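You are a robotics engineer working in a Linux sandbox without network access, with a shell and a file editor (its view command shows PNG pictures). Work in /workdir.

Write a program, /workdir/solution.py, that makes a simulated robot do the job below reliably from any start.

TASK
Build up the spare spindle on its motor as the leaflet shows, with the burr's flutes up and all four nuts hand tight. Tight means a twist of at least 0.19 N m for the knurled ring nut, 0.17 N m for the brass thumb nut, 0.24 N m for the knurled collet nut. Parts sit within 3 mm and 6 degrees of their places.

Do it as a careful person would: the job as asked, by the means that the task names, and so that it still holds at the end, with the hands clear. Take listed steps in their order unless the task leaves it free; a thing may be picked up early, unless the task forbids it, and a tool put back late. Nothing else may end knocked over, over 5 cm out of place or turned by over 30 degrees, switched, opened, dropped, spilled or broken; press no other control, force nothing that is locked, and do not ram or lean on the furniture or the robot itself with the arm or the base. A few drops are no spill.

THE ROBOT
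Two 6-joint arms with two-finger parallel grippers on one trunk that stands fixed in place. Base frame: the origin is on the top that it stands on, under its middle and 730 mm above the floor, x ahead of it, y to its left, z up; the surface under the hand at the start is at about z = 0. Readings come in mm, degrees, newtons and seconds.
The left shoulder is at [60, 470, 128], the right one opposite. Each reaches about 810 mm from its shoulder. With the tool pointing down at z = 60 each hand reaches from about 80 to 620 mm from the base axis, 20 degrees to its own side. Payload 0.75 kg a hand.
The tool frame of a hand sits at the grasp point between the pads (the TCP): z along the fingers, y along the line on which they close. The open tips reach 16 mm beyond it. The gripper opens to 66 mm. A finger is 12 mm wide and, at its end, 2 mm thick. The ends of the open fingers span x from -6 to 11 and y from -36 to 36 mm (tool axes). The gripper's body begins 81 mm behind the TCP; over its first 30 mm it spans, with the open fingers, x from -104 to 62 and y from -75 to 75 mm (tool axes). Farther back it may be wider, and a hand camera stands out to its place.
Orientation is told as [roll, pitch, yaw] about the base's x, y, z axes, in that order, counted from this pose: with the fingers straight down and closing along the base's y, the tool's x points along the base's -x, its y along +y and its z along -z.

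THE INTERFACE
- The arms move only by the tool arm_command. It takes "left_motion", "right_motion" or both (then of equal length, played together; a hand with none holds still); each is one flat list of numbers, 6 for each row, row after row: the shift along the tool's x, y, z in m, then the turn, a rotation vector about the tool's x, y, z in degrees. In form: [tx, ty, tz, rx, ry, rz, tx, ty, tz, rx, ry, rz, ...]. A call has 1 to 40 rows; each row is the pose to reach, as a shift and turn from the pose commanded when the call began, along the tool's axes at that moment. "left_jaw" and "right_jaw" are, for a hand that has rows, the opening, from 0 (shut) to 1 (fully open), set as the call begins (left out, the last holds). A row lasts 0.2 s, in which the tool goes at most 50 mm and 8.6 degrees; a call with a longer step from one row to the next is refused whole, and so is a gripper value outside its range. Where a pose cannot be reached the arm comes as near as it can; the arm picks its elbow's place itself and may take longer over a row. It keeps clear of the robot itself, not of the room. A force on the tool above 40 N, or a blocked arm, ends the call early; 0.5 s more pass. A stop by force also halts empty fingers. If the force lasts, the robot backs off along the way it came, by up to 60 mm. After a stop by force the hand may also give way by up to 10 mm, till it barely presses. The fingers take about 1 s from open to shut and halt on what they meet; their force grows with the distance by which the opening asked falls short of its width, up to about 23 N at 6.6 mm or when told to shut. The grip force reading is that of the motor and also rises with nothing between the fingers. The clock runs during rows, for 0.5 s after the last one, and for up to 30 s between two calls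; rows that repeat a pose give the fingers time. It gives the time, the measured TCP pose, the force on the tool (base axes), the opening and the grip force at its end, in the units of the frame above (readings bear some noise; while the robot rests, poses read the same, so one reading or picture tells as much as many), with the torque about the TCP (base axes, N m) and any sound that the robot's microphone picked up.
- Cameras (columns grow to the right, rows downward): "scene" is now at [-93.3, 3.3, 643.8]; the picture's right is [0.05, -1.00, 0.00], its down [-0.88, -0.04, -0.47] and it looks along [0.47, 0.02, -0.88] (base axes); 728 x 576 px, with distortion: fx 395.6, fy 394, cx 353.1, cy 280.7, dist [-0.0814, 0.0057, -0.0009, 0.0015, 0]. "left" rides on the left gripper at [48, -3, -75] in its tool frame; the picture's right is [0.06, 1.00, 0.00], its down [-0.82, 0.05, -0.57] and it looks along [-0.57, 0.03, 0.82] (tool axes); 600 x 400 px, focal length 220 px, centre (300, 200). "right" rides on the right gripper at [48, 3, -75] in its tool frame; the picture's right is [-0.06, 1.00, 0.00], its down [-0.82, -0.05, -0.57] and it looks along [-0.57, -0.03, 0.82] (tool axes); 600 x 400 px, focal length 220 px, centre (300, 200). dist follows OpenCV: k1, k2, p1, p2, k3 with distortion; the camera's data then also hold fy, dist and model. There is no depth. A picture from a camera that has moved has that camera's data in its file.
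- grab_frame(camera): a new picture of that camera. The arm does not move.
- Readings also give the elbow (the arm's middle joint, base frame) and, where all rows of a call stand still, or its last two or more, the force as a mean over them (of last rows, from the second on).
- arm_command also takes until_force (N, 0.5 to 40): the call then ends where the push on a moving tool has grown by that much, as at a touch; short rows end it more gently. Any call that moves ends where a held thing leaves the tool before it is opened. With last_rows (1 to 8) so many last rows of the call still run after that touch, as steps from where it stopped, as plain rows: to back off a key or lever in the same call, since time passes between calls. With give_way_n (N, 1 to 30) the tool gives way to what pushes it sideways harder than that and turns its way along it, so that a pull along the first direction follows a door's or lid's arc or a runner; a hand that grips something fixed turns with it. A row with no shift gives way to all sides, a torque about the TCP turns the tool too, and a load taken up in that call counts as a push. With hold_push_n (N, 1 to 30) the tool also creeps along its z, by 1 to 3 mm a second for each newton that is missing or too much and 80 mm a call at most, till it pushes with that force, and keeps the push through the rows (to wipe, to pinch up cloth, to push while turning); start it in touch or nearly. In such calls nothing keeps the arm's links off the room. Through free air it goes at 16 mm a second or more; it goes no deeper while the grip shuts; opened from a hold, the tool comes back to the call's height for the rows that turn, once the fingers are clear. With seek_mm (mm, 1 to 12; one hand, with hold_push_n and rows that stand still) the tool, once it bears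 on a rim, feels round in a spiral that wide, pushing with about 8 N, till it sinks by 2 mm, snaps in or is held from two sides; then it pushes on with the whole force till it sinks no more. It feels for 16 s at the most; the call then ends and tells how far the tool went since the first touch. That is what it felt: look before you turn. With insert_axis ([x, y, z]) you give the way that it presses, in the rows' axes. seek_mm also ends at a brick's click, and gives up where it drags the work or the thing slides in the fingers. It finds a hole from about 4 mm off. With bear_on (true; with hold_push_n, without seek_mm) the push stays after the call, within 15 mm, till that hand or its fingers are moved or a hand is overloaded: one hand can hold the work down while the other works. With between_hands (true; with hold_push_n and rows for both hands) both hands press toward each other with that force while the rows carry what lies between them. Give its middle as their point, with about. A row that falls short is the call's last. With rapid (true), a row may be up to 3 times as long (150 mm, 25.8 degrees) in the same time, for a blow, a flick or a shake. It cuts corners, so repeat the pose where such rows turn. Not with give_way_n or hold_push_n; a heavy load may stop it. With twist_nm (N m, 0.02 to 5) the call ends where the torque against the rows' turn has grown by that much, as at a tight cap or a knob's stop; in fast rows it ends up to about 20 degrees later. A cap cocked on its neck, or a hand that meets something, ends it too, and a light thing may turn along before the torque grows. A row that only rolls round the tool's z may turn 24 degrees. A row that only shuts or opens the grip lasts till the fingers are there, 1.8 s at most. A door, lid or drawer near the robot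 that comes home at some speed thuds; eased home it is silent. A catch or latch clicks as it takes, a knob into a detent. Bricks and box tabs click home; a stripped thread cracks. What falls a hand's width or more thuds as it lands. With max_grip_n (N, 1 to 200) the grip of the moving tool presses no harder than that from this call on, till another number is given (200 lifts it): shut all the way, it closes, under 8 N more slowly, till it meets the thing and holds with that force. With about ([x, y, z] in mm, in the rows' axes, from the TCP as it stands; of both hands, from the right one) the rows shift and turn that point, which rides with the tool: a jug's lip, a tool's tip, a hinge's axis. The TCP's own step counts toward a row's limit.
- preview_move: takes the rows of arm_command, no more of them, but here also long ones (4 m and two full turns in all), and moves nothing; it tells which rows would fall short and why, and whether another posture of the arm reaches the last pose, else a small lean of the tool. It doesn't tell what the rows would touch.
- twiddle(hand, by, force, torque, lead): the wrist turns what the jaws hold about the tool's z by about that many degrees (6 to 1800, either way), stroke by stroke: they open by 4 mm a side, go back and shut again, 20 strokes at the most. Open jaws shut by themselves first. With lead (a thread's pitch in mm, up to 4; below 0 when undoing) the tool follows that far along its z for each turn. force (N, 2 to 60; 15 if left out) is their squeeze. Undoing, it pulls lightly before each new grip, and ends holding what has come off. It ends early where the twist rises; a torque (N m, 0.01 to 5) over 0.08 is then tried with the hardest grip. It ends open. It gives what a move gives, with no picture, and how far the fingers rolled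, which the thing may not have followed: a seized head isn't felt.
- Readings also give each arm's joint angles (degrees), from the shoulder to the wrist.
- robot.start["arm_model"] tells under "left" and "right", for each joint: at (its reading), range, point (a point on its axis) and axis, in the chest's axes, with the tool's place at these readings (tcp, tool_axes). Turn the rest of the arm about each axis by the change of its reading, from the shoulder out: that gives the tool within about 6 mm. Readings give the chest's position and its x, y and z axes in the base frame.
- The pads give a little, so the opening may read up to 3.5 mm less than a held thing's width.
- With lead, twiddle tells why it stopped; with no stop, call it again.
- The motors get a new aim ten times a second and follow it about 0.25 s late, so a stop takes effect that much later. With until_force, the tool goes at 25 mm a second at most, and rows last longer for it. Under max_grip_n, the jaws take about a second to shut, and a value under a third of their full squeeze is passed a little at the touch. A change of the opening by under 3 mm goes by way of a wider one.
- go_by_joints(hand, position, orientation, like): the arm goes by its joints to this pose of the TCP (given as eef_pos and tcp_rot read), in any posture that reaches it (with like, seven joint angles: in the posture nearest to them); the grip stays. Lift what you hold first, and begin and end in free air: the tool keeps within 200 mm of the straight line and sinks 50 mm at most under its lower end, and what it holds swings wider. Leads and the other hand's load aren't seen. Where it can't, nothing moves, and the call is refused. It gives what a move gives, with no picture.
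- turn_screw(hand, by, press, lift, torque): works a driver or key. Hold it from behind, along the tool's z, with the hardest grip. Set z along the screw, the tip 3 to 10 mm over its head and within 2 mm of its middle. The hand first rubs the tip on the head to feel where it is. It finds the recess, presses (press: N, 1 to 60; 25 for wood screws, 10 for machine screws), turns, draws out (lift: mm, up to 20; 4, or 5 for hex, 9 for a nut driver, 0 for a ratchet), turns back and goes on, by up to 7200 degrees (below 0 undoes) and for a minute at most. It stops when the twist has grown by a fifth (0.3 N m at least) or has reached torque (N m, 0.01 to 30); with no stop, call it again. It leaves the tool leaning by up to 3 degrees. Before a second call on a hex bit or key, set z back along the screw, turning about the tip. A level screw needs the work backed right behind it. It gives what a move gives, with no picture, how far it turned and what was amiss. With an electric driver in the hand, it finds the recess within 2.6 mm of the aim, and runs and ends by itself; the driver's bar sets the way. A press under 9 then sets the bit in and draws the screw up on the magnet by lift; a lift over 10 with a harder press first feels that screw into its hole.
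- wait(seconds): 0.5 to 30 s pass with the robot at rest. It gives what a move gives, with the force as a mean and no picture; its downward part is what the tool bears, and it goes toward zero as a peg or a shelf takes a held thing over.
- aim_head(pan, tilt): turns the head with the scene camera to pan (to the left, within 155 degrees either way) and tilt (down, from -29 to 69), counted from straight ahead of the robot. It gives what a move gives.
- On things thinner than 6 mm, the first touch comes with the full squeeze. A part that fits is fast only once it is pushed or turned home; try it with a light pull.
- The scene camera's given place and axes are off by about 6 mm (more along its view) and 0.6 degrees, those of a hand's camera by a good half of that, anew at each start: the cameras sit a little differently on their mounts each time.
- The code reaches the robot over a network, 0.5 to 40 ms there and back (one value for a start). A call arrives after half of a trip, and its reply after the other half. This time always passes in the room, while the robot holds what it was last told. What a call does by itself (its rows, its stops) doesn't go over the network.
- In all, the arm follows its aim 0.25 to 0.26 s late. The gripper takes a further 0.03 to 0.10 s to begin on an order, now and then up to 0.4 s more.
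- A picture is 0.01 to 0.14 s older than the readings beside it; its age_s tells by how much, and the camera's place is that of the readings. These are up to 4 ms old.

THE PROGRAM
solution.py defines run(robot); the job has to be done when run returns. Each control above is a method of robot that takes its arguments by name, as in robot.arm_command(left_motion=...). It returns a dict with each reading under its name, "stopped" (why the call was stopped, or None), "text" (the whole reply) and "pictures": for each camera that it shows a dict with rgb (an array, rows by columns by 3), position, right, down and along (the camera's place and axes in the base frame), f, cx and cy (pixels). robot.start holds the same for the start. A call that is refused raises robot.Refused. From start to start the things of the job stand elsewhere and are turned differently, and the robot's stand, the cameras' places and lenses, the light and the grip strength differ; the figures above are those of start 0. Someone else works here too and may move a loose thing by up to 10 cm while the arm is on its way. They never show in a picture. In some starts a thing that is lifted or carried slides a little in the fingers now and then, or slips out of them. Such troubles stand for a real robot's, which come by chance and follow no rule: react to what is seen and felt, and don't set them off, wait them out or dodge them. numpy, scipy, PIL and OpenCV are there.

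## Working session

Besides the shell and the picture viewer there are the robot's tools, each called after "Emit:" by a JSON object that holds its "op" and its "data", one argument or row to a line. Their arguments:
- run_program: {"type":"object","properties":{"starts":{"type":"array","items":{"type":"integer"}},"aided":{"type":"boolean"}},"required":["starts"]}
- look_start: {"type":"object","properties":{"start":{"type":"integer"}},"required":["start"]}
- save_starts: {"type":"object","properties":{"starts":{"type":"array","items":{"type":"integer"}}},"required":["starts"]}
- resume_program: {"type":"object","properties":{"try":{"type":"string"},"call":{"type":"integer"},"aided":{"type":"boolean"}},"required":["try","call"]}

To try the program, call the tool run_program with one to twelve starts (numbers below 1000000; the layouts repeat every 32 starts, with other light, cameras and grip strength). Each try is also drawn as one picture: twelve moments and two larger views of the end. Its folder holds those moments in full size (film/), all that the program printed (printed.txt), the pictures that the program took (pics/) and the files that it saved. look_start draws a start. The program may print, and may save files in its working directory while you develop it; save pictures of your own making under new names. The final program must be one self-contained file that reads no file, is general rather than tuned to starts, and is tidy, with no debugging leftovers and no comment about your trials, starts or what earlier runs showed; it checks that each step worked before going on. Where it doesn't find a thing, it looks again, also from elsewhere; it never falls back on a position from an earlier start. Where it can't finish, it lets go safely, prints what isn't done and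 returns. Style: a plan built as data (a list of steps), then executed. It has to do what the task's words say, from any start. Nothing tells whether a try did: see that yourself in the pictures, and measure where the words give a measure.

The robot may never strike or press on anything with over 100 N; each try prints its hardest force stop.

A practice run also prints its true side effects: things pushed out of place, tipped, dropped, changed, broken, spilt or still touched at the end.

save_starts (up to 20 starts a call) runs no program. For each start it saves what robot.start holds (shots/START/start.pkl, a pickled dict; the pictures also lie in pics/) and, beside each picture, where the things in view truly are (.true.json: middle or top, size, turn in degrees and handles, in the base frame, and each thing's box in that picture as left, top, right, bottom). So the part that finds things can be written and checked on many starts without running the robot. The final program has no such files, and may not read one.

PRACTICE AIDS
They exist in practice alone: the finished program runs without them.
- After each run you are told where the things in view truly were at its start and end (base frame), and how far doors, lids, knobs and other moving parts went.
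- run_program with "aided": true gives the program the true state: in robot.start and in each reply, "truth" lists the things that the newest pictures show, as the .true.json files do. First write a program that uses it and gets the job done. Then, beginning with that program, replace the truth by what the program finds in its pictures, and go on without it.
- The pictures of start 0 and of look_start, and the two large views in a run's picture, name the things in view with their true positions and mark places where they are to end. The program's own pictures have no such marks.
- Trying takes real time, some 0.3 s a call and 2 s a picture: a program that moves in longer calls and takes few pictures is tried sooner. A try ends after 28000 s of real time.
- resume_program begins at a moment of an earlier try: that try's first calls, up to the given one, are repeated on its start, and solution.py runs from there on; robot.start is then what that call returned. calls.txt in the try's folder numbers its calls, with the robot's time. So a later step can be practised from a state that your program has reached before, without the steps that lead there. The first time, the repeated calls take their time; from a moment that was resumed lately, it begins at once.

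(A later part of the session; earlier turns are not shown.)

Emit:
{"op": "run_program", "data": {
  "starts": [226,244,245,284,253,265,240,270,279,255],
  "aided": true
}}

```text
start 226: the program ran to its end; ended at 1207 s after 839 calls; force stops 0; side effects: none; picture: runs/028_start226/film.png
truly, at the start (base frame, mm): steel dowel middle [466.0, 10.0, 15.0], turned -178.0 degrees; steel dowel middle [461.0, 44.0, 15.0], turned -133.0 degrees; end shield middle [430.0, 177.0, 23.0], turned -75.0 degrees; ball bearing middle [232.0, 422.0, 6.0], turned -59.0 degrees; ball bearing middle [234.0, 285.0, 18.0], turned -180.0 degrees; brass spacer middle [447.0, 329.0, 15.0], turned -58.0 degrees; nose housing middle [131.0, 229.0, 38.0], turned -32.0 degrees; dust ring middle [198.0, -255.0, 17.0], turned 10.0 degrees; spring collet middle [416.0, -72.0, 26.0], turned 28.0 degrees; gold trimming burr middle [385.0, -260.0, 43.0], turned -90.0 degrees; knurled ring nut middle [352.0, -368.0, 6.0], turned 116.0 degrees; brass thumb nut middle [241.0, 179.0, 20.0], turned -82.0 degrees; brass thumb nut middle [140.0, -176.0, 8.0], turned -56.0 degrees; knurled collet nut middle [263.0, -303.0, 24.0], turned -51.0 degrees; spindle motor middle [290.0, 30.0, 114.0], turned -90.0 degrees; spindle kit board middle [305.0, 30.0, 12.0], turned -90.0 degrees
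truly, at the end (base frame, mm): steel dowel middle [262.0, 2.0, 97.0], turned 143.0 degrees; steel dowel middle [318.0, 58.0, 97.0], turned 114.0 degrees; end shield middle [291.0, 30.0, 105.0], turned -90.0 degrees; nose housing middle [290.0, 30.0, 142.0], turned -90.0 degrees; dust ring middle [290.0, 30.0, 185.0], turned -41.0 degrees; spring collet middle [290.0, 30.0, 215.0], turned 34.0 degrees; gold trimming burr middle [290.0, 30.0, 233.0], turned -95.0 degrees; brass thumb nut middle [290.0, 79.0, 188.0], turned -63.0 degrees; brass thumb nut middle [290.0, -19.0, 188.0], turned 66.0 degrees; knurled collet nut middle [290.0, 30.0, 220.0], turned 179.0 degrees; spindle leaflet middle [574.0, -246.0, 133.0], turned -92.0 degrees
The spindle is built up.

start 244: the program ran to its end; ended at 1452 s after 978 calls; force stops 0; side effects: none; picture: runs/028_start244/film.png
truly, at the start (base frame, mm): steel dowel middle [266.0, -308.0, 27.0], turned -15.0 degrees; steel dowel middle [303.0, -83.0, 27.0], turned 26.0 degrees; end shield middle [208.0, 416.0, 18.0], turned 42.0 degrees; ball bearing middle [332.0, 391.0, 12.0], turned 167.0 degrees; ball bearing middle [577.0, 238.0, 6.0], turned -164.0 degrees; brass spacer middle [403.0, 414.0, 8.0], turned -127.0 degrees; nose housing middle [92.0, 113.0, 29.0], turned 111.0 degrees; dust ring middle [277.0, -257.0, 17.0], turned 89.0 degrees; spring collet middle [388.0, -297.0, 26.0], turned 140.0 degrees; gold trimming burr middle [385.0, -260.0, 43.0], turned -90.0 degrees; knurled ring nut middle [126.0, -244.0, 6.0], turned -135.0 degrees; brass thumb nut middle [424.0, -16.0, 20.0], turned 152.0 degrees; brass thumb nut middle [449.0, -238.0, 11.0], turned -91.0 degrees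; knurled collet nut middle [288.0, -348.0, 12.0], turned -77.0 degrees; spindle motor middle [290.0, 30.0, 114.0], turned -90.0 degrees; spindle kit board middle [305.0, 30.0, 12.0], turned -90.0 degrees
truly, at the end (base frame, mm): steel dowel middle [262.0, 2.0, 97.0], turned 35.0 degrees; steel dowel middle [318.0, 57.0, 97.0], turned -122.0 degrees; end shield middle [290.0, 30.0, 105.0], turned -90.0 degrees; nose housing middle [290.0, 29.0, 142.0], turned -90.0 degrees; dust ring middle [290.0, 30.0, 185.0], turned 59.0 degrees; spring collet middle [290.0, 30.0, 215.0], turned 150.0 degrees; gold trimming burr middle [290.0, 30.0, 233.0], turned 34.0 degrees; brass thumb nut middle [290.0, 79.0, 188.0], turned -171.0 degrees; brass thumb nut middle [290.0, -19.0, 188.0], turned -56.0 degrees; knurled collet nut middle [290.0, 30.0, 220.0], turned 107.0 degrees; spindle leaflet middle [575.0, -275.0, 133.0], turned -91.0 degrees
The spindle is built up.

start 245: the program ran to its end; ended at 350 s after 106 calls; force stops 0; side effects: none; picture: runs/028_start245/film.png
truly, at the start (base frame, mm): steel dowel middle [483.0, 53.0, 15.0], turned 107.0 degrees; steel dowel middle [387.0, -337.0, 15.0], turned -163.0 degrees; end shield middle [265.0, 222.0, 23.0], turned -134.0 degrees; ball bearing middle [452.0, 300.0, 13.0], turned -113.0 degrees; ball bearing middle [66.0, 163.0, 6.0], turned -75.0 degrees; brass spacer middle [478.0, 142.0, 8.0], turned -8.0 degrees; nose housing middle [299.0, 419.0, 38.0], turned -178.0 degrees; dust ring middle [322.0, -119.0, 17.0], turned 51.0 degrees; spring collet middle [244.0, -113.0, 26.0], turned 72.0 degrees; gold trimming burr middle [385.0, -260.0, 43.0], turned -90.0 degrees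; knurled ring nut middle [249.0, -245.0, 18.0], turned 97.0 degrees; brass thumb nut middle [451.0, 50.0, 11.0], turned -96.0 degrees; brass thumb nut middle [159.0, -254.0, 8.0], turned -161.0 degrees; knurled collet nut middle [434.0, -240.0, 24.0], turned 85.0 degrees; spindle motor middle [290.0, 30.0, 114.0], turned -90.0 degrees; spindle kit board middle [305.0, 30.0, 12.0], turned -90.0 degrees
truly, at the end (base frame, mm): steel dowel middle [483.0, 53.0, 15.0], turned 107.0 degrees; steel dowel middle [387.0, -337.0, 15.0], turned -163.0 degrees; end shield middle [265.0, 222.0, 23.0], turned -134.0 degrees; ball bearing middle [452.0, 300.0, 13.0], turned -113.0 degrees; ball bearing middle [66.0, 163.0, 6.0], turned -75.0 degrees; brass spacer middle [108.0, 90.0, 8.0], turned -53.0 degrees; nose housing middle [299.0, 419.0, 38.0], turned -178.0 degrees; dust ring middle [322.0, -119.0, 17.0], turned 51.0 degrees; spring collet middle [244.0, -113.0, 26.0], turned 72.0 degrees; gold trimming burr middle [385.0, -260.0, 43.0], turned -90.0 degrees; knurled ring nut middle [249.0, -245.0, 18.0], turned 97.0 degrees; brass thumb nut middle [372.0, 187.0, 23.0], turned -133.0 degrees; brass thumb nut middle [159.0, -254.0, 8.0], turned -161.0 degrees; knurled collet nut middle [434.0, -240.0, 24.0], turned 85.0 degrees; spindle leaflet middle [573.0, -276.0, 133.0], turned -90.0 degrees
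Stopped: the steel dowel could not be fitted (there is no way to take the steel dowel).
Not done: steel dowel, end shield, ball bearing, brass spacer, knurled ring nut, nose housing, brass thumb nut, dust ring, spring collet, gold trimming burr, knurled collet nut.

start 284: the program ran to its end; ended at 1325 s after 863 calls; force stops 0; side effects: none; picture: runs/028_start284/film.png
truly, at the start (base frame, mm): steel dowel middle [201.0, -43.0, 27.0], turned 55.0 degrees; steel dowel middle [168.0, 105.0, 15.0], turned -147.0 degrees; end shield middle [326.0, 199.0, 23.0], turned -171.0 degrees; ball bearing middle [77.0, 338.0, 6.0], turned 25.0 degrees; ball bearing middle [503.0, 212.0, 6.0], turned 53.0 degrees; brass spacer middle [303.0, 381.0, 15.0], turned 170.0 degrees; nose housing middle [84.0, 200.0, 29.0], turned 104.0 degrees; dust ring middle [170.0, -195.0, 15.0], turned -81.0 degrees; spring collet middle [449.0, -65.0, 8.0], turned 92.0 degrees; gold trimming burr middle [385.0, -260.0, 43.0], turned -90.0 degrees; knurled ring nut middle [272.0, -176.0, 18.0], turned 38.0 degrees; brass thumb nut middle [425.0, -267.0, 20.0], turned -66.0 degrees; brass thumb nut middle [446.0, -171.0, 8.0], turned 166.0 degrees; knurled collet nut middle [335.0, -231.0, 24.0], turned 125.0 degrees; spindle motor middle [290.0, 30.0, 114.0], turned -90.0 degrees; spindle kit board middle [305.0, 30.0, 12.0], turned -90.0 degrees
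truly, at the end (base frame, mm): steel dowel middle [318.0, 59.0, 97.0], turned 160.0 degrees; end shield middle [290.0, 30.0, 105.0], turned 91.0 degrees; nose housing middle [289.0, 30.0, 142.0], turned -90.0 degrees; dust ring middle [290.0, 30.0, 185.0], turned 160.0 degrees; spring collet middle [290.0, 30.0, 215.0], turned -150.0 degrees; gold trimming burr middle [290.0, 30.0, 233.0], turned -29.0 degrees; brass thumb nut middle [290.0, -18.0, 188.0], turned -177.0 degrees; brass thumb nut middle [290.0, 80.0, 188.0], turned -103.0 degrees; knurled collet nut middle [290.0, 31.0, 220.0], turned 152.0 degrees; spindle leaflet middle [574.0, -270.0, 133.0], turned -90.0 degrees
The spindle is built up.

start 253: the program ran to its end; ended at 1236 s after 839 calls; force stops 0; side effects: none; picture: runs/028_start253/film.png
truly, at the start (base frame, mm): steel dowel middle [349.0, -357.0, 15.0], turned -25.0 degrees; steel dowel middle [300.0, -186.0, 27.0], turned -68.0 degrees; end shield middle [315.0, 195.0, 23.0], turned -90.0 degrees; ball bearing middle [432.0, -49.0, 6.0], turned -71.0 degrees; ball bearing middle [403.0, 419.0, 6.0], turned 71.0 degrees; brass spacer middle [232.0, 387.0, 14.0], turned -117.0 degrees; nose housing middle [459.0, 211.0, 28.0], turned -86.0 degrees; dust ring middle [76.0, -126.0, 5.0], turned -159.0 degrees; spring collet middle [400.0, 67.0, 8.0], turned 80.0 degrees; gold trimming burr middle [335.0, -260.0, 43.0], turned -90.0 degrees; knurled ring nut middle [208.0, 199.0, 18.0], turned 180.0 degrees; brass thumb nut middle [344.0, -14.0, 20.0], turned 147.0 degrees; brass thumb nut middle [84.0, -200.0, 8.0], turned 32.0 degrees; knurled collet nut middle [167.0, -187.0, 24.0], turned 162.0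 degrees; spindle leaflet middle [507.0, -319.0, 133.0], turned -89.0 degrees; spindle motor middle [240.0, 30.0, 114.0], turned -90.0 degrees
truly, at the end (base frame, mm): steel dowel middle [268.0, 58.0, 97.0], turned -164.0 degrees; end shield middle [240.0, 30.0, 105.0], turned -91.0 degrees; nose housing middle [240.0, 30.0, 142.0], turned 90.0 degrees; dust ring middle [240.0, 30.0, 185.0], turned -115.0 degrees; spring collet middle [240.0, 30.0, 215.0], turned -86.0 degrees; gold trimming burr middle [240.0, 29.0, 233.0], turned -66.0 degrees; brass thumb nut middle [240.0, 79.0, 188.0], turned 103.0 degrees; brass thumb nut middle [240.0, -19.0, 188.0], turned -32.0 degrees; knurled collet nut middle [240.0, 30.0, 220.0], turned 150.0 degrees; spindle leaflet middle [507.0, -319.0, 133.0], turned -89.0 degrees
The spindle is built up.

start 265: the program ran to its end; ended at 1308 s after 891 calls; force stops 0; side effects: none; picture: runs/028_start265/film.png
truly, at the start (base frame, mm): steel dowel middle [140.0, -178.0, 15.0], turned -112.0 degrees; steel dowel middle [201.0, -150.0, 27.0], turned 58.0 degrees; end shield middle [459.0, 52.0, 20.0], turned 34.0 degrees; ball bearing middle [65.0, 224.0, 6.0], turned 168.0 degrees; ball bearing middle [499.0, 179.0, 6.0], turned -18.0 degrees; brass spacer middle [376.0, 245.0, 20.0], turned 5.0 degrees; nose housing middle [308.0, 413.0, 38.0], turned -89.0 degrees; dust ring middle [261.0, -192.0, 17.0], turned -34.0 degrees; spring collet middle [345.0, -334.0, 8.0], turned -26.0 degrees; gold trimming burr middle [385.0, -260.0, 43.0], turned -90.0 degrees; knurled ring nut middle [193.0, -218.0, 18.0], turned -116.0 degrees; brass thumb nut middle [352.0, 149.0, 20.0], turned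 82.0 degrees; brass thumb nut middle [160.0, 130.0, 11.0], turned -88.0 degrees; knurled collet nut middle [269.0, -336.0, 15.0], turned -180.0 degrees; spindle motor middle [290.0, 30.0, 114.0], turned -90.0 degrees; spindle kit board middle [305.0, 30.0, 12.0], turned -90.0 degrees
truly, at the end (base frame, mm): steel dowel middle [262.0, 3.0, 97.0], turned -22.0 degrees; steel dowel middle [318.0, 58.0, 97.0], turned -29.0 degrees; end shield middle [290.0, 31.0, 105.0], turned -90.0 degrees; nose housing middle [290.0, 30.0, 142.0], turned -90.0 degrees; dust ring middle [290.0, 30.0, 185.0], turned -70.0 degrees; spring collet middle [290.0, 30.0, 215.0], turned 87.0 degrees; gold trimming burr middle [290.0, 30.0, 233.0], turned -95.0 degrees; brass thumb nut middle [290.0, 79.0, 188.0], turned 82.0 degrees; brass thumb nut middle [290.0, -19.0, 188.0], turned -70.0 degrees; knurled collet nut middle [290.0, 30.0, 220.0], turned 132.0 degrees; spindle leaflet middle [561.0, -274.0, 133.0], turned -86.0 degrees
The spindle is built up.

start 240: the program ran to its end; ended at 1385 s after 973 calls; force stops 0; side effects: none; picture: runs/028_start240/film.png
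truly, at the start (base frame, mm): steel dowel middle [172.0, -263.0, 15.0], turned 22.0 degrees; steel dowel middle [452.0, -232.0, 15.0], turned -16.0 degrees; end shield middle [461.0, 183.0, 20.0], turned -14.0 degrees; ball bearing middle [63.0, 291.0, 6.0], turned 29.0 degrees; ball bearing middle [557.0, 301.0, 6.0], turned -72.0 degrees; brass spacer middle [222.0, 411.0, 8.0], turned -173.0 degrees; nose housing middle [298.0, 310.0, 50.0], turned -165.0 degrees; dust ring middle [387.0, -54.0, 17.0], turned 163.0 degrees; spring collet middle [456.0, 34.0, 14.0], turned -176.0 degrees; gold trimming burr middle [385.0, -260.0, 43.0], turned -90.0 degrees; knurled ring nut middle [247.0, -205.0, 18.0], turned 123.0 degrees; brass thumb nut middle [178.0, 206.0, 20.0], turned -124.0 degrees; brass thumb nut middle [385.0, 73.0, 20.0], turned 23.0 degrees; knurled collet nut middle [461.0, -269.0, 15.0], turned 95.0 degrees; spindle motor middle [290.0, 30.0, 114.0], turned -90.0 degrees; spindle kit board middle [305.0, 30.0, 12.0], turned -90.0 degrees
truly, at the end (base frame, mm): steel dowel middle [262.0, 3.0, 97.0], turned 26.0 degrees; steel dowel middle [318.0, 59.0, 97.0], turned -74.0 degrees; end shield middle [290.0, 31.0, 105.0], turned -90.0 degrees; nose housing middle [289.0, 30.0, 142.0], turned -90.0 degrees; dust ring middle [290.0, 31.0, 185.0], turned 133.0 degrees; spring collet middle [290.0, 31.0, 215.0], turned 170.0 degrees; gold trimming burr middle [290.0, 31.0, 233.0], turned -30.0 degrees; brass thumb nut middle [290.0, 80.0, 188.0], turned -103.0 degrees; brass thumb nut middle [290.0, -18.0, 188.0], turned -112.0 degrees; knurled collet nut middle [290.0, 31.0, 220.0], turned 12.0 degrees; spindle leaflet middle [580.0, -277.0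, 133.0], turned -91.0 degrees
The spindle is built up.

start 270: the program ran to its end; ended at 1243 s after 870 calls; force stops 0; side effects: none; picture: runs/028_start270/film.png
truly, at the start (base frame, mm): steel dowel middle [354.0, -287.0, 27.0], turned -127.0 degrees; steel dowel middle [452.0, -234.0, 4.0], turned -91.0 degrees; end shield middle [473.0, 303.0, 19.0], turned -31.0 degrees; ball bearing middle [412.0, 44.0, 18.0], turned -113.0 degrees; ball bearing middle [156.0, 191.0, 12.0], turned 155.0 degrees; brass spacer middle [454.0, 185.0, 8.0], turned 178.0 degrees; nose housing middle [254.0, 435.0, 29.0], turned -173.0 degrees; dust ring middle [242.0, -324.0, 12.0], turned 170.0 degrees; spring collet middle [438.0, -344.0, 14.0], turned -16.0 degrees; gold trimming burr middle [385.0, -260.0, 43.0], turned -90.0 degrees; knurled ring nut middle [228.0, -246.0, 18.0], turned -35.0 degrees; brass thumb nut middle [273.0, -93.0, 20.0], turned -70.0 degrees; brass thumb nut middle [308.0, -186.0, 20.0], turned -147.0 degrees; knurled collet nut middle [252.0, -174.0, 24.0], turned -64.0 degrees; spindle motor middle [290.0, 30.0, 114.0], turned -90.0 degrees; spindle kit board middle [305.0, 30.0, 12.0], turned -90.0 degrees
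truly, at the end (base frame, mm): steel dowel middle [262.0, 2.0, 97.0], turned -168.0 degrees; end shield middle [290.0, 29.0, 105.0], turned -90.0 degrees; nose housing middle [290.0, 29.0, 142.0], turned 90.0 degrees; dust ring middle [290.0, 30.0, 185.0], turned -51.0 degrees; spring collet middle [291.0, 30.0, 215.0], turned 5.0 degrees; gold trimming burr middle [291.0, 30.0, 233.0], turned -46.0 degrees; brass thumb nut middle [290.0, 79.0, 188.0], turned -24.0 degrees; brass thumb nut middle [290.0, -19.0, 188.0], turned 174.0 degrees; knurled collet nut middle [290.0, 30.0, 220.0], turned -66.0 degrees; spindle leaflet middle [567.0, -297.0, 133.0], turned -89.0 degrees
The spindle is built up.

start 279: the program ran to its end; ended at 1313 s after 871 calls; force stops 0; side effects: none; picture: runs/028_start279/film.png
truly, at the start (base frame, mm): steel dowel middle [451.0, -84.0, 4.0], turned 90.0 degrees; steel dowel middle [185.0, 99.0, 27.0], turned -135.0 degrees; end shield middle [146.0, 236.0, 19.0], turned 61.0 degrees; ball bearing middle [207.0, 413.0, 6.0], turned -26.0 degrees; ball bearing middle [471.0, 421.0, 6.0], turned -160.0 degrees; brass spacer middle [469.0, 316.0, 8.0], turned -149.0 degrees; nose housing middle [502.0, 10.0, 29.0], turned 83.0 degrees; dust ring middle [439.0, -269.0, 15.0], turned -127.0 degrees; spring collet middle [160.0, -138.0, 8.0], turned -98.0 degrees; gold trimming burr middle [385.0, -260.0, 43.0], turned -90.0 degrees; knurled ring nut middle [256.0, -251.0, 18.0], turned 22.0 degrees; brass thumb nut middle [194.0, -188.0, 20.0], turned 39.0 degrees; brass thumb nut middle [268.0, -340.0, 8.0], turned 62.0 degrees; knurled collet nut middle [412.0, -333.0, 12.0], turned -127.0 degrees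; spindle motor middle [290.0, 30.0, 114.0], turned -90.0 degrees; spindle kit board middle [305.0, 30.0, 12.0], turned -90.0 degrees
truly, at the end (base frame, mm): steel dowel middle [262.0, 2.0, 97.0], turned -161.0 degrees; steel dowel middle [318.0, 58.0, 97.0], turned 108.0 degrees; end shield middle [289.0, 30.0, 105.0], turned 90.0 degrees; nose housing middle [289.0, 30.0, 142.0], turned 90.0 degrees; dust ring middle [290.0, 31.0, 185.0], turned -63.0 degrees; spring collet middle [290.0, 30.0, 215.0], turned 118.0 degrees; gold trimming burr middle [290.0, 30.0, 233.0], turned -20.0 degrees; brass thumb nut middle [290.0, 79.0, 188.0], turned 65.0 degrees; brass thumb nut middle [290.0, -19.0, 188.0], turned 58.0 degrees; knurled collet nut middle [290.0, 30.0, 220.0], turned -46.0 degrees; spindle leaflet middle [574.0, -270.0, 133.0], turned -90.0 degrees
The spindle is built up.

start 255: the program ran to its end; ended at 1269 s after 874 calls; force stops 0; side effects: none; picture: runs/028_start255/film.png
truly, at the start (base frame, mm): steel dowel middle [340.0, -70.0, 15.0], turned 28.0 degrees; steel dowel middle [343.0, 82.0, 15.0], turned -134.0 degrees; end shield middle [265.0, 195.0, 23.0], turned -90.0 degrees; ball bearing middle [389.0, 200.0, 6.0], turned -15.0 degrees; ball bearing middle [-5.0, 314.0, 6.0], turned 86.0 degrees; brass spacer middle [325.0, 294.0, 20.0], turned -66.0 degrees; nose housing middle [110.0, 187.0, 50.0], turned 33.0 degrees; dust ring middle [70.0, -223.0, 15.0], turned -107.0 degrees; spring collet middle [383.0, -8.0, 14.0], turned -41.0 degrees; gold trimming burr middle [285.0, -260.0, 43.0], turned -90.0 degrees; knurled ring nut middle [186.0, -157.0, 18.0], turned 78.0 degrees; brass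 thumb nut middle [292.0, 102.0, 20.0], turned -124.0 degrees; brass thumb nut middle [191.0, -320.0, 10.0], turned 64.0 degrees; knurled collet nut middle [289.0, -10.0, 24.0], turned -126.0 degrees; spindle motor middle [190.0, 30.0, 114.0], turned -90.0 degrees; spindle leaflet middle [477.0, -263.0, 133.0], turned -88.0 degrees
truly, at the end (base frame, mm): steel dowel middle [162.0, 3.0, 97.0], turned -13.0 degrees; steel dowel middle [218.0, 59.0, 97.0], turned 110.0 degrees; end shield middle [190.0, 31.0, 105.0], turned -90.0 degrees; nose housing middle [190.0, 31.0, 142.0], turned 90.0 degrees; dust ring middle [190.0, 31.0, 185.0], turned 140.0 degrees; spring collet middle [190.0, 30.0, 215.0], turned -34.0 degrees; gold trimming burr middle [190.0, 30.0, 233.0], turned -65.0 degrees; brass thumb nut middle [190.0, -18.0, 188.0], turned 176.0 degrees; brass thumb nut middle [190.0, 80.0, 188.0], turned -113.0 degrees; knurled collet nut middle [190.0, 31.0, 220.0], turned -77.0 degrees; spindle leaflet middle [477.0, -263.0, 133.0], turned -88.0 degrees; yellow tray middle [370.0, -755.0, 27.0], turned -90.0 degrees
The spindle is built up.
```

```bash
cd /workdir; ls; ls runs | tail -15; /tmp/L 028 245 | cut -c1-170 | head -120
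```

```text
__pycache__
dev
dev_016
dev_018
dev_020
dev_021
dev_023
dev_024
dev_025
dev_026
dev_027
dev_028
log.txt
mont.py
pics
runs
shots
solution.py
start0
tab.py
tab2.py
027_start238
027_start247
027_start248
027_start250
027_start252
028_start226
028_start240
028_start244
028_start245
028_start253
028_start255
028_start265
028_start270
028_start279
028_start284
 found [(' bearing', [-224.0, 133.0, 6.0], 0, 0.92), (' bearing', [163.0, 270.0, 12.0], 16, 0.79), ('ring nut', [-41.0, -275.0, 18.0], 0, 0.71), ('ust ring', [32.0, -149.
== steel dowel (47.3, 27)
 inspect steel dowel [193.89 23.96 14.88] 0 True 0.93 19 TRUE [193. 23. 15.] tilt 0 yaw 107.0
 inspect steel dowel [193.59 24.2 14.96] 0 True 0.91 35 TRUE [193. 23. 15.] tilt 0 yaw 107.0
 inspect steel dowel [193.6 23.33 14.88] 0 True 1.0 21 TRUE [193. 23. 15.] tilt 0 yaw 107.0
 inspect steel dowel [193.26 23.77 15.17] 0 True 0.94 49 TRUE [193. 23. 15.] tilt 0 yaw 107.0
 inspect brass thumb nut [161.79 19.22 10.31] 90 True 0.69 44 TRUE [161. 20. 11.] tilt 90 yaw -96.0
 inspect brass thumb nut [161.57 20.13 10.84] 90 True 0.68 83 TRUE [161. 20. 11.] tilt 90 yaw -96.0
 grip brass thumb nut left 3.7 lean 100 [11.85 0. 8.46] to [ 76. 161.] 0 [-50. 47. 56. 10. 70. -45.] [-44. 17. 108. 3. 46. 0.]
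 close 0.99 [ 0.05 -0.14 0.1 -0.84 0.19 0. ] 0.57 TRUE [161. 20. 11.] tilt 90 yaw -96.0
 at [-0.43 0.43 -0.43 -0.09 0.01 -0.16] [-2.5, 2.6, 1.5]
 shut 20.5 [-0.53 0.33 -0.41 -0.08 0.01 -0.15]
 fits ([-0.1, -0.1, 0.5, -0.0, 0.8, -0.2], 0.64) ([-0.5, -0.2, 0.2, -0.1, -4.4, -0.4], 0.64) 1.0
 held foot [ 75.88 159.81 40.74] mid [ 81.3 154.85 40.67] 90.6 TRUE [ 81. 155. 40.] tilt 90 yaw -131.0
 down 2.2 [-0.39 -0.46] 31.2 [1.1, -0.2, 2.0] 90.1
 down 2.5 [-0.44 -0.32] 28.7 [1.1, -0.4, 2.1] 90.1
 down 2.1 [-0.2 -0.79] 26.6 [0.6, -0.4, 1.2] 90.1
 down 2.1 [0.58 0.41] 24.5 [0.7, -1.2, 2.4] 90.3
 down 1.7 [0.69 0.12] 22.8 [-1.2, 0.9, 5.8] 90.3
 down 0.0 [0.78 0.01] 22.7 [0.4, 0.8, 8.9] 90.3
 inspect steel dowel [193.38 23.24 14.88] 0 True 0.96 16 TRUE [193. 23. 15.] tilt 0 yaw 107.0
 inspect steel dowel [193.44 23.15 14.81] 0 True 0.94 29 TRUE [193. 23. 15.] tilt 0 yaw 107.0
 inspect steel dowel [193.56 23.1 14.91] 0 True 0.96 33 TRUE [193. 23. 15.] tilt 0 yaw 107.0
 inspect steel dowel [193.2 23.46 15.1 ] 0 True 0.89 47 TRUE [193. 23. 15.] tilt 0 yaw 107.0
 inspect brass spacer [188.72 111.86 7.59] 0 True 0.77 84 TRUE [188. 112. 8.] tilt 0 yaw -8.0
 grip brass spacer left 0.7 lean 10 [ 2.56 0. 20.56] to [-183. 60.] 1 [-39. 36. 78. 2. 56. 8.] [-83. 12. 118. 1. 40. 10.]
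 close 1.0 [ 0.12 0.02 -0.27 0.06 -0.11 0. ] 0.67 TRUE [188. 112. 8.] tilt 0 yaw -8.0
 at [-0.42 0.41 -0.13 -0.04 0.01 0.03] [0.4, 0.6, 1.4]
 shut 32.7 [-0.32 0.34 0.05 -0.04 0.01 0.03]
 fits ([0.0, -0.1, -0.2, 0.8, -0.7, -0.3], 0.86) ([0.0, -0.1, -0.2, 0.8, -0.7, -0.3], 0.86) 0.92
 held foot [-182.51 60.76 17.45] mid [-182.46 60.84 25.32] 0.7 TRUE [-183. 61. 26.] tilt 0 yaw -53.0
 down 2.6 [1.69 0.39] 8.8 [-0.2, -0.8, 2.0] 0.3
 down 2.8 [-0.33 0.73] 6.0 [0.2, -0.6, 1.2] 0.5
 down 2.7 [0.75 0.32] 3.3 [-0.3, -0.4, 2.1] 0.5
 down 2.2 [ 0.84 -0.21] 1.1 [-0.4, -0.9, 1.0] 0.5
 down 1.8 [0.79 0.18] -0.7 [0.3, -0.1, 5.4] 0.5
 down -0.0 [0.79 0.08] -0.7 [0.9, 1.5, 7.1] 0.5
 inspect steel dowel [193.84 23.7 14.89] 0 True 0.93 18 TRUE [193. 23. 15.] tilt 0 yaw 107.0
 inspect steel dowel [193.64 23.84 14.84] 0 True 0.88 33 TRUE [193. 23. 15.] tilt 0 yaw 107.0
 inspect steel dowel [193.49 23.13 14.89] 0 True 0.94 19 TRUE [193. 23. 15.] tilt 0 yaw 107.0
 inspect steel dowel [193.25 23.41 15.08] 0 True 0.94 50 TRUE [193. 23. 15.] tilt 0 yaw 107.0
 TROUBLE there is no way to take the steel dowel (290.9, 97)
 inspect steel dowel [193.44 23.29 14.94] 0 True 0.94 31 TRUE [193. 23. 15.] tilt 0 yaw 107.0
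 inspect steel dowel [193.25 23.5 15.14] 0 True 0.91 59 TRUE [193. 23. 15.] tilt 0 yaw 107.0
 inspect steel dowel [193.67 23.45 14.86] 0 True 0.96 19 TRUE [193. 23. 15.] tilt 0 yaw 107.0
 inspect steel dowel [193.41 23.69 14.95] 0 True 0.91 39 TRUE [193. 23. 15.] tilt 0 yaw 107.0
 TROUBLE there is no way to take the steel dowel (339.7, 105)
Traceback (most recent call last):
solution.py", line 2395, in run
er.carry_out(to_do[0])
~~~~~~~~~~~~^^^^^^^^^^
solution.py", line 2050, in carry_out
e Trouble(f"the {step.kind.name} could not be fitted ({troubles[-1]})")
h>.Trouble: the steel dowel could not be fitted (there is no way to take the steel dowel)

END cpu 193 (350.1, 106)
```

```bash
cd /workdir; wc -l dev/*.py
```

```text
   101 dev/a_geom.py
   224 dev/b_shape.py
    17 dev/build.py
   187 dev/c_view.py
   384 dev/d_arm.py
    10 dev/data.py
    90 dev/devtools.py
   115 dev/e_parts.py
    14 dev/edit.py
    70 dev/exp_seq.py
   147 dev/f_plan.py
    20 dev/findtest.py
    26 dev/findtest2.py
    15 dev/fittest.py
   276 dev/g_find.py
   234 dev/h_grip.py
   273 dev/i_bench.py
   419 dev/j_work.py
    45 dev/k_main.py
    77 dev/kin0.py
    28 dev/mreplay.py
    48 dev/plantest.py
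    17 dev/replay.py
    22 dev/resid.py
    51 dev/shapefit.py
     8 dev/truth.py
    21 dev/why.py
  2939 total
```

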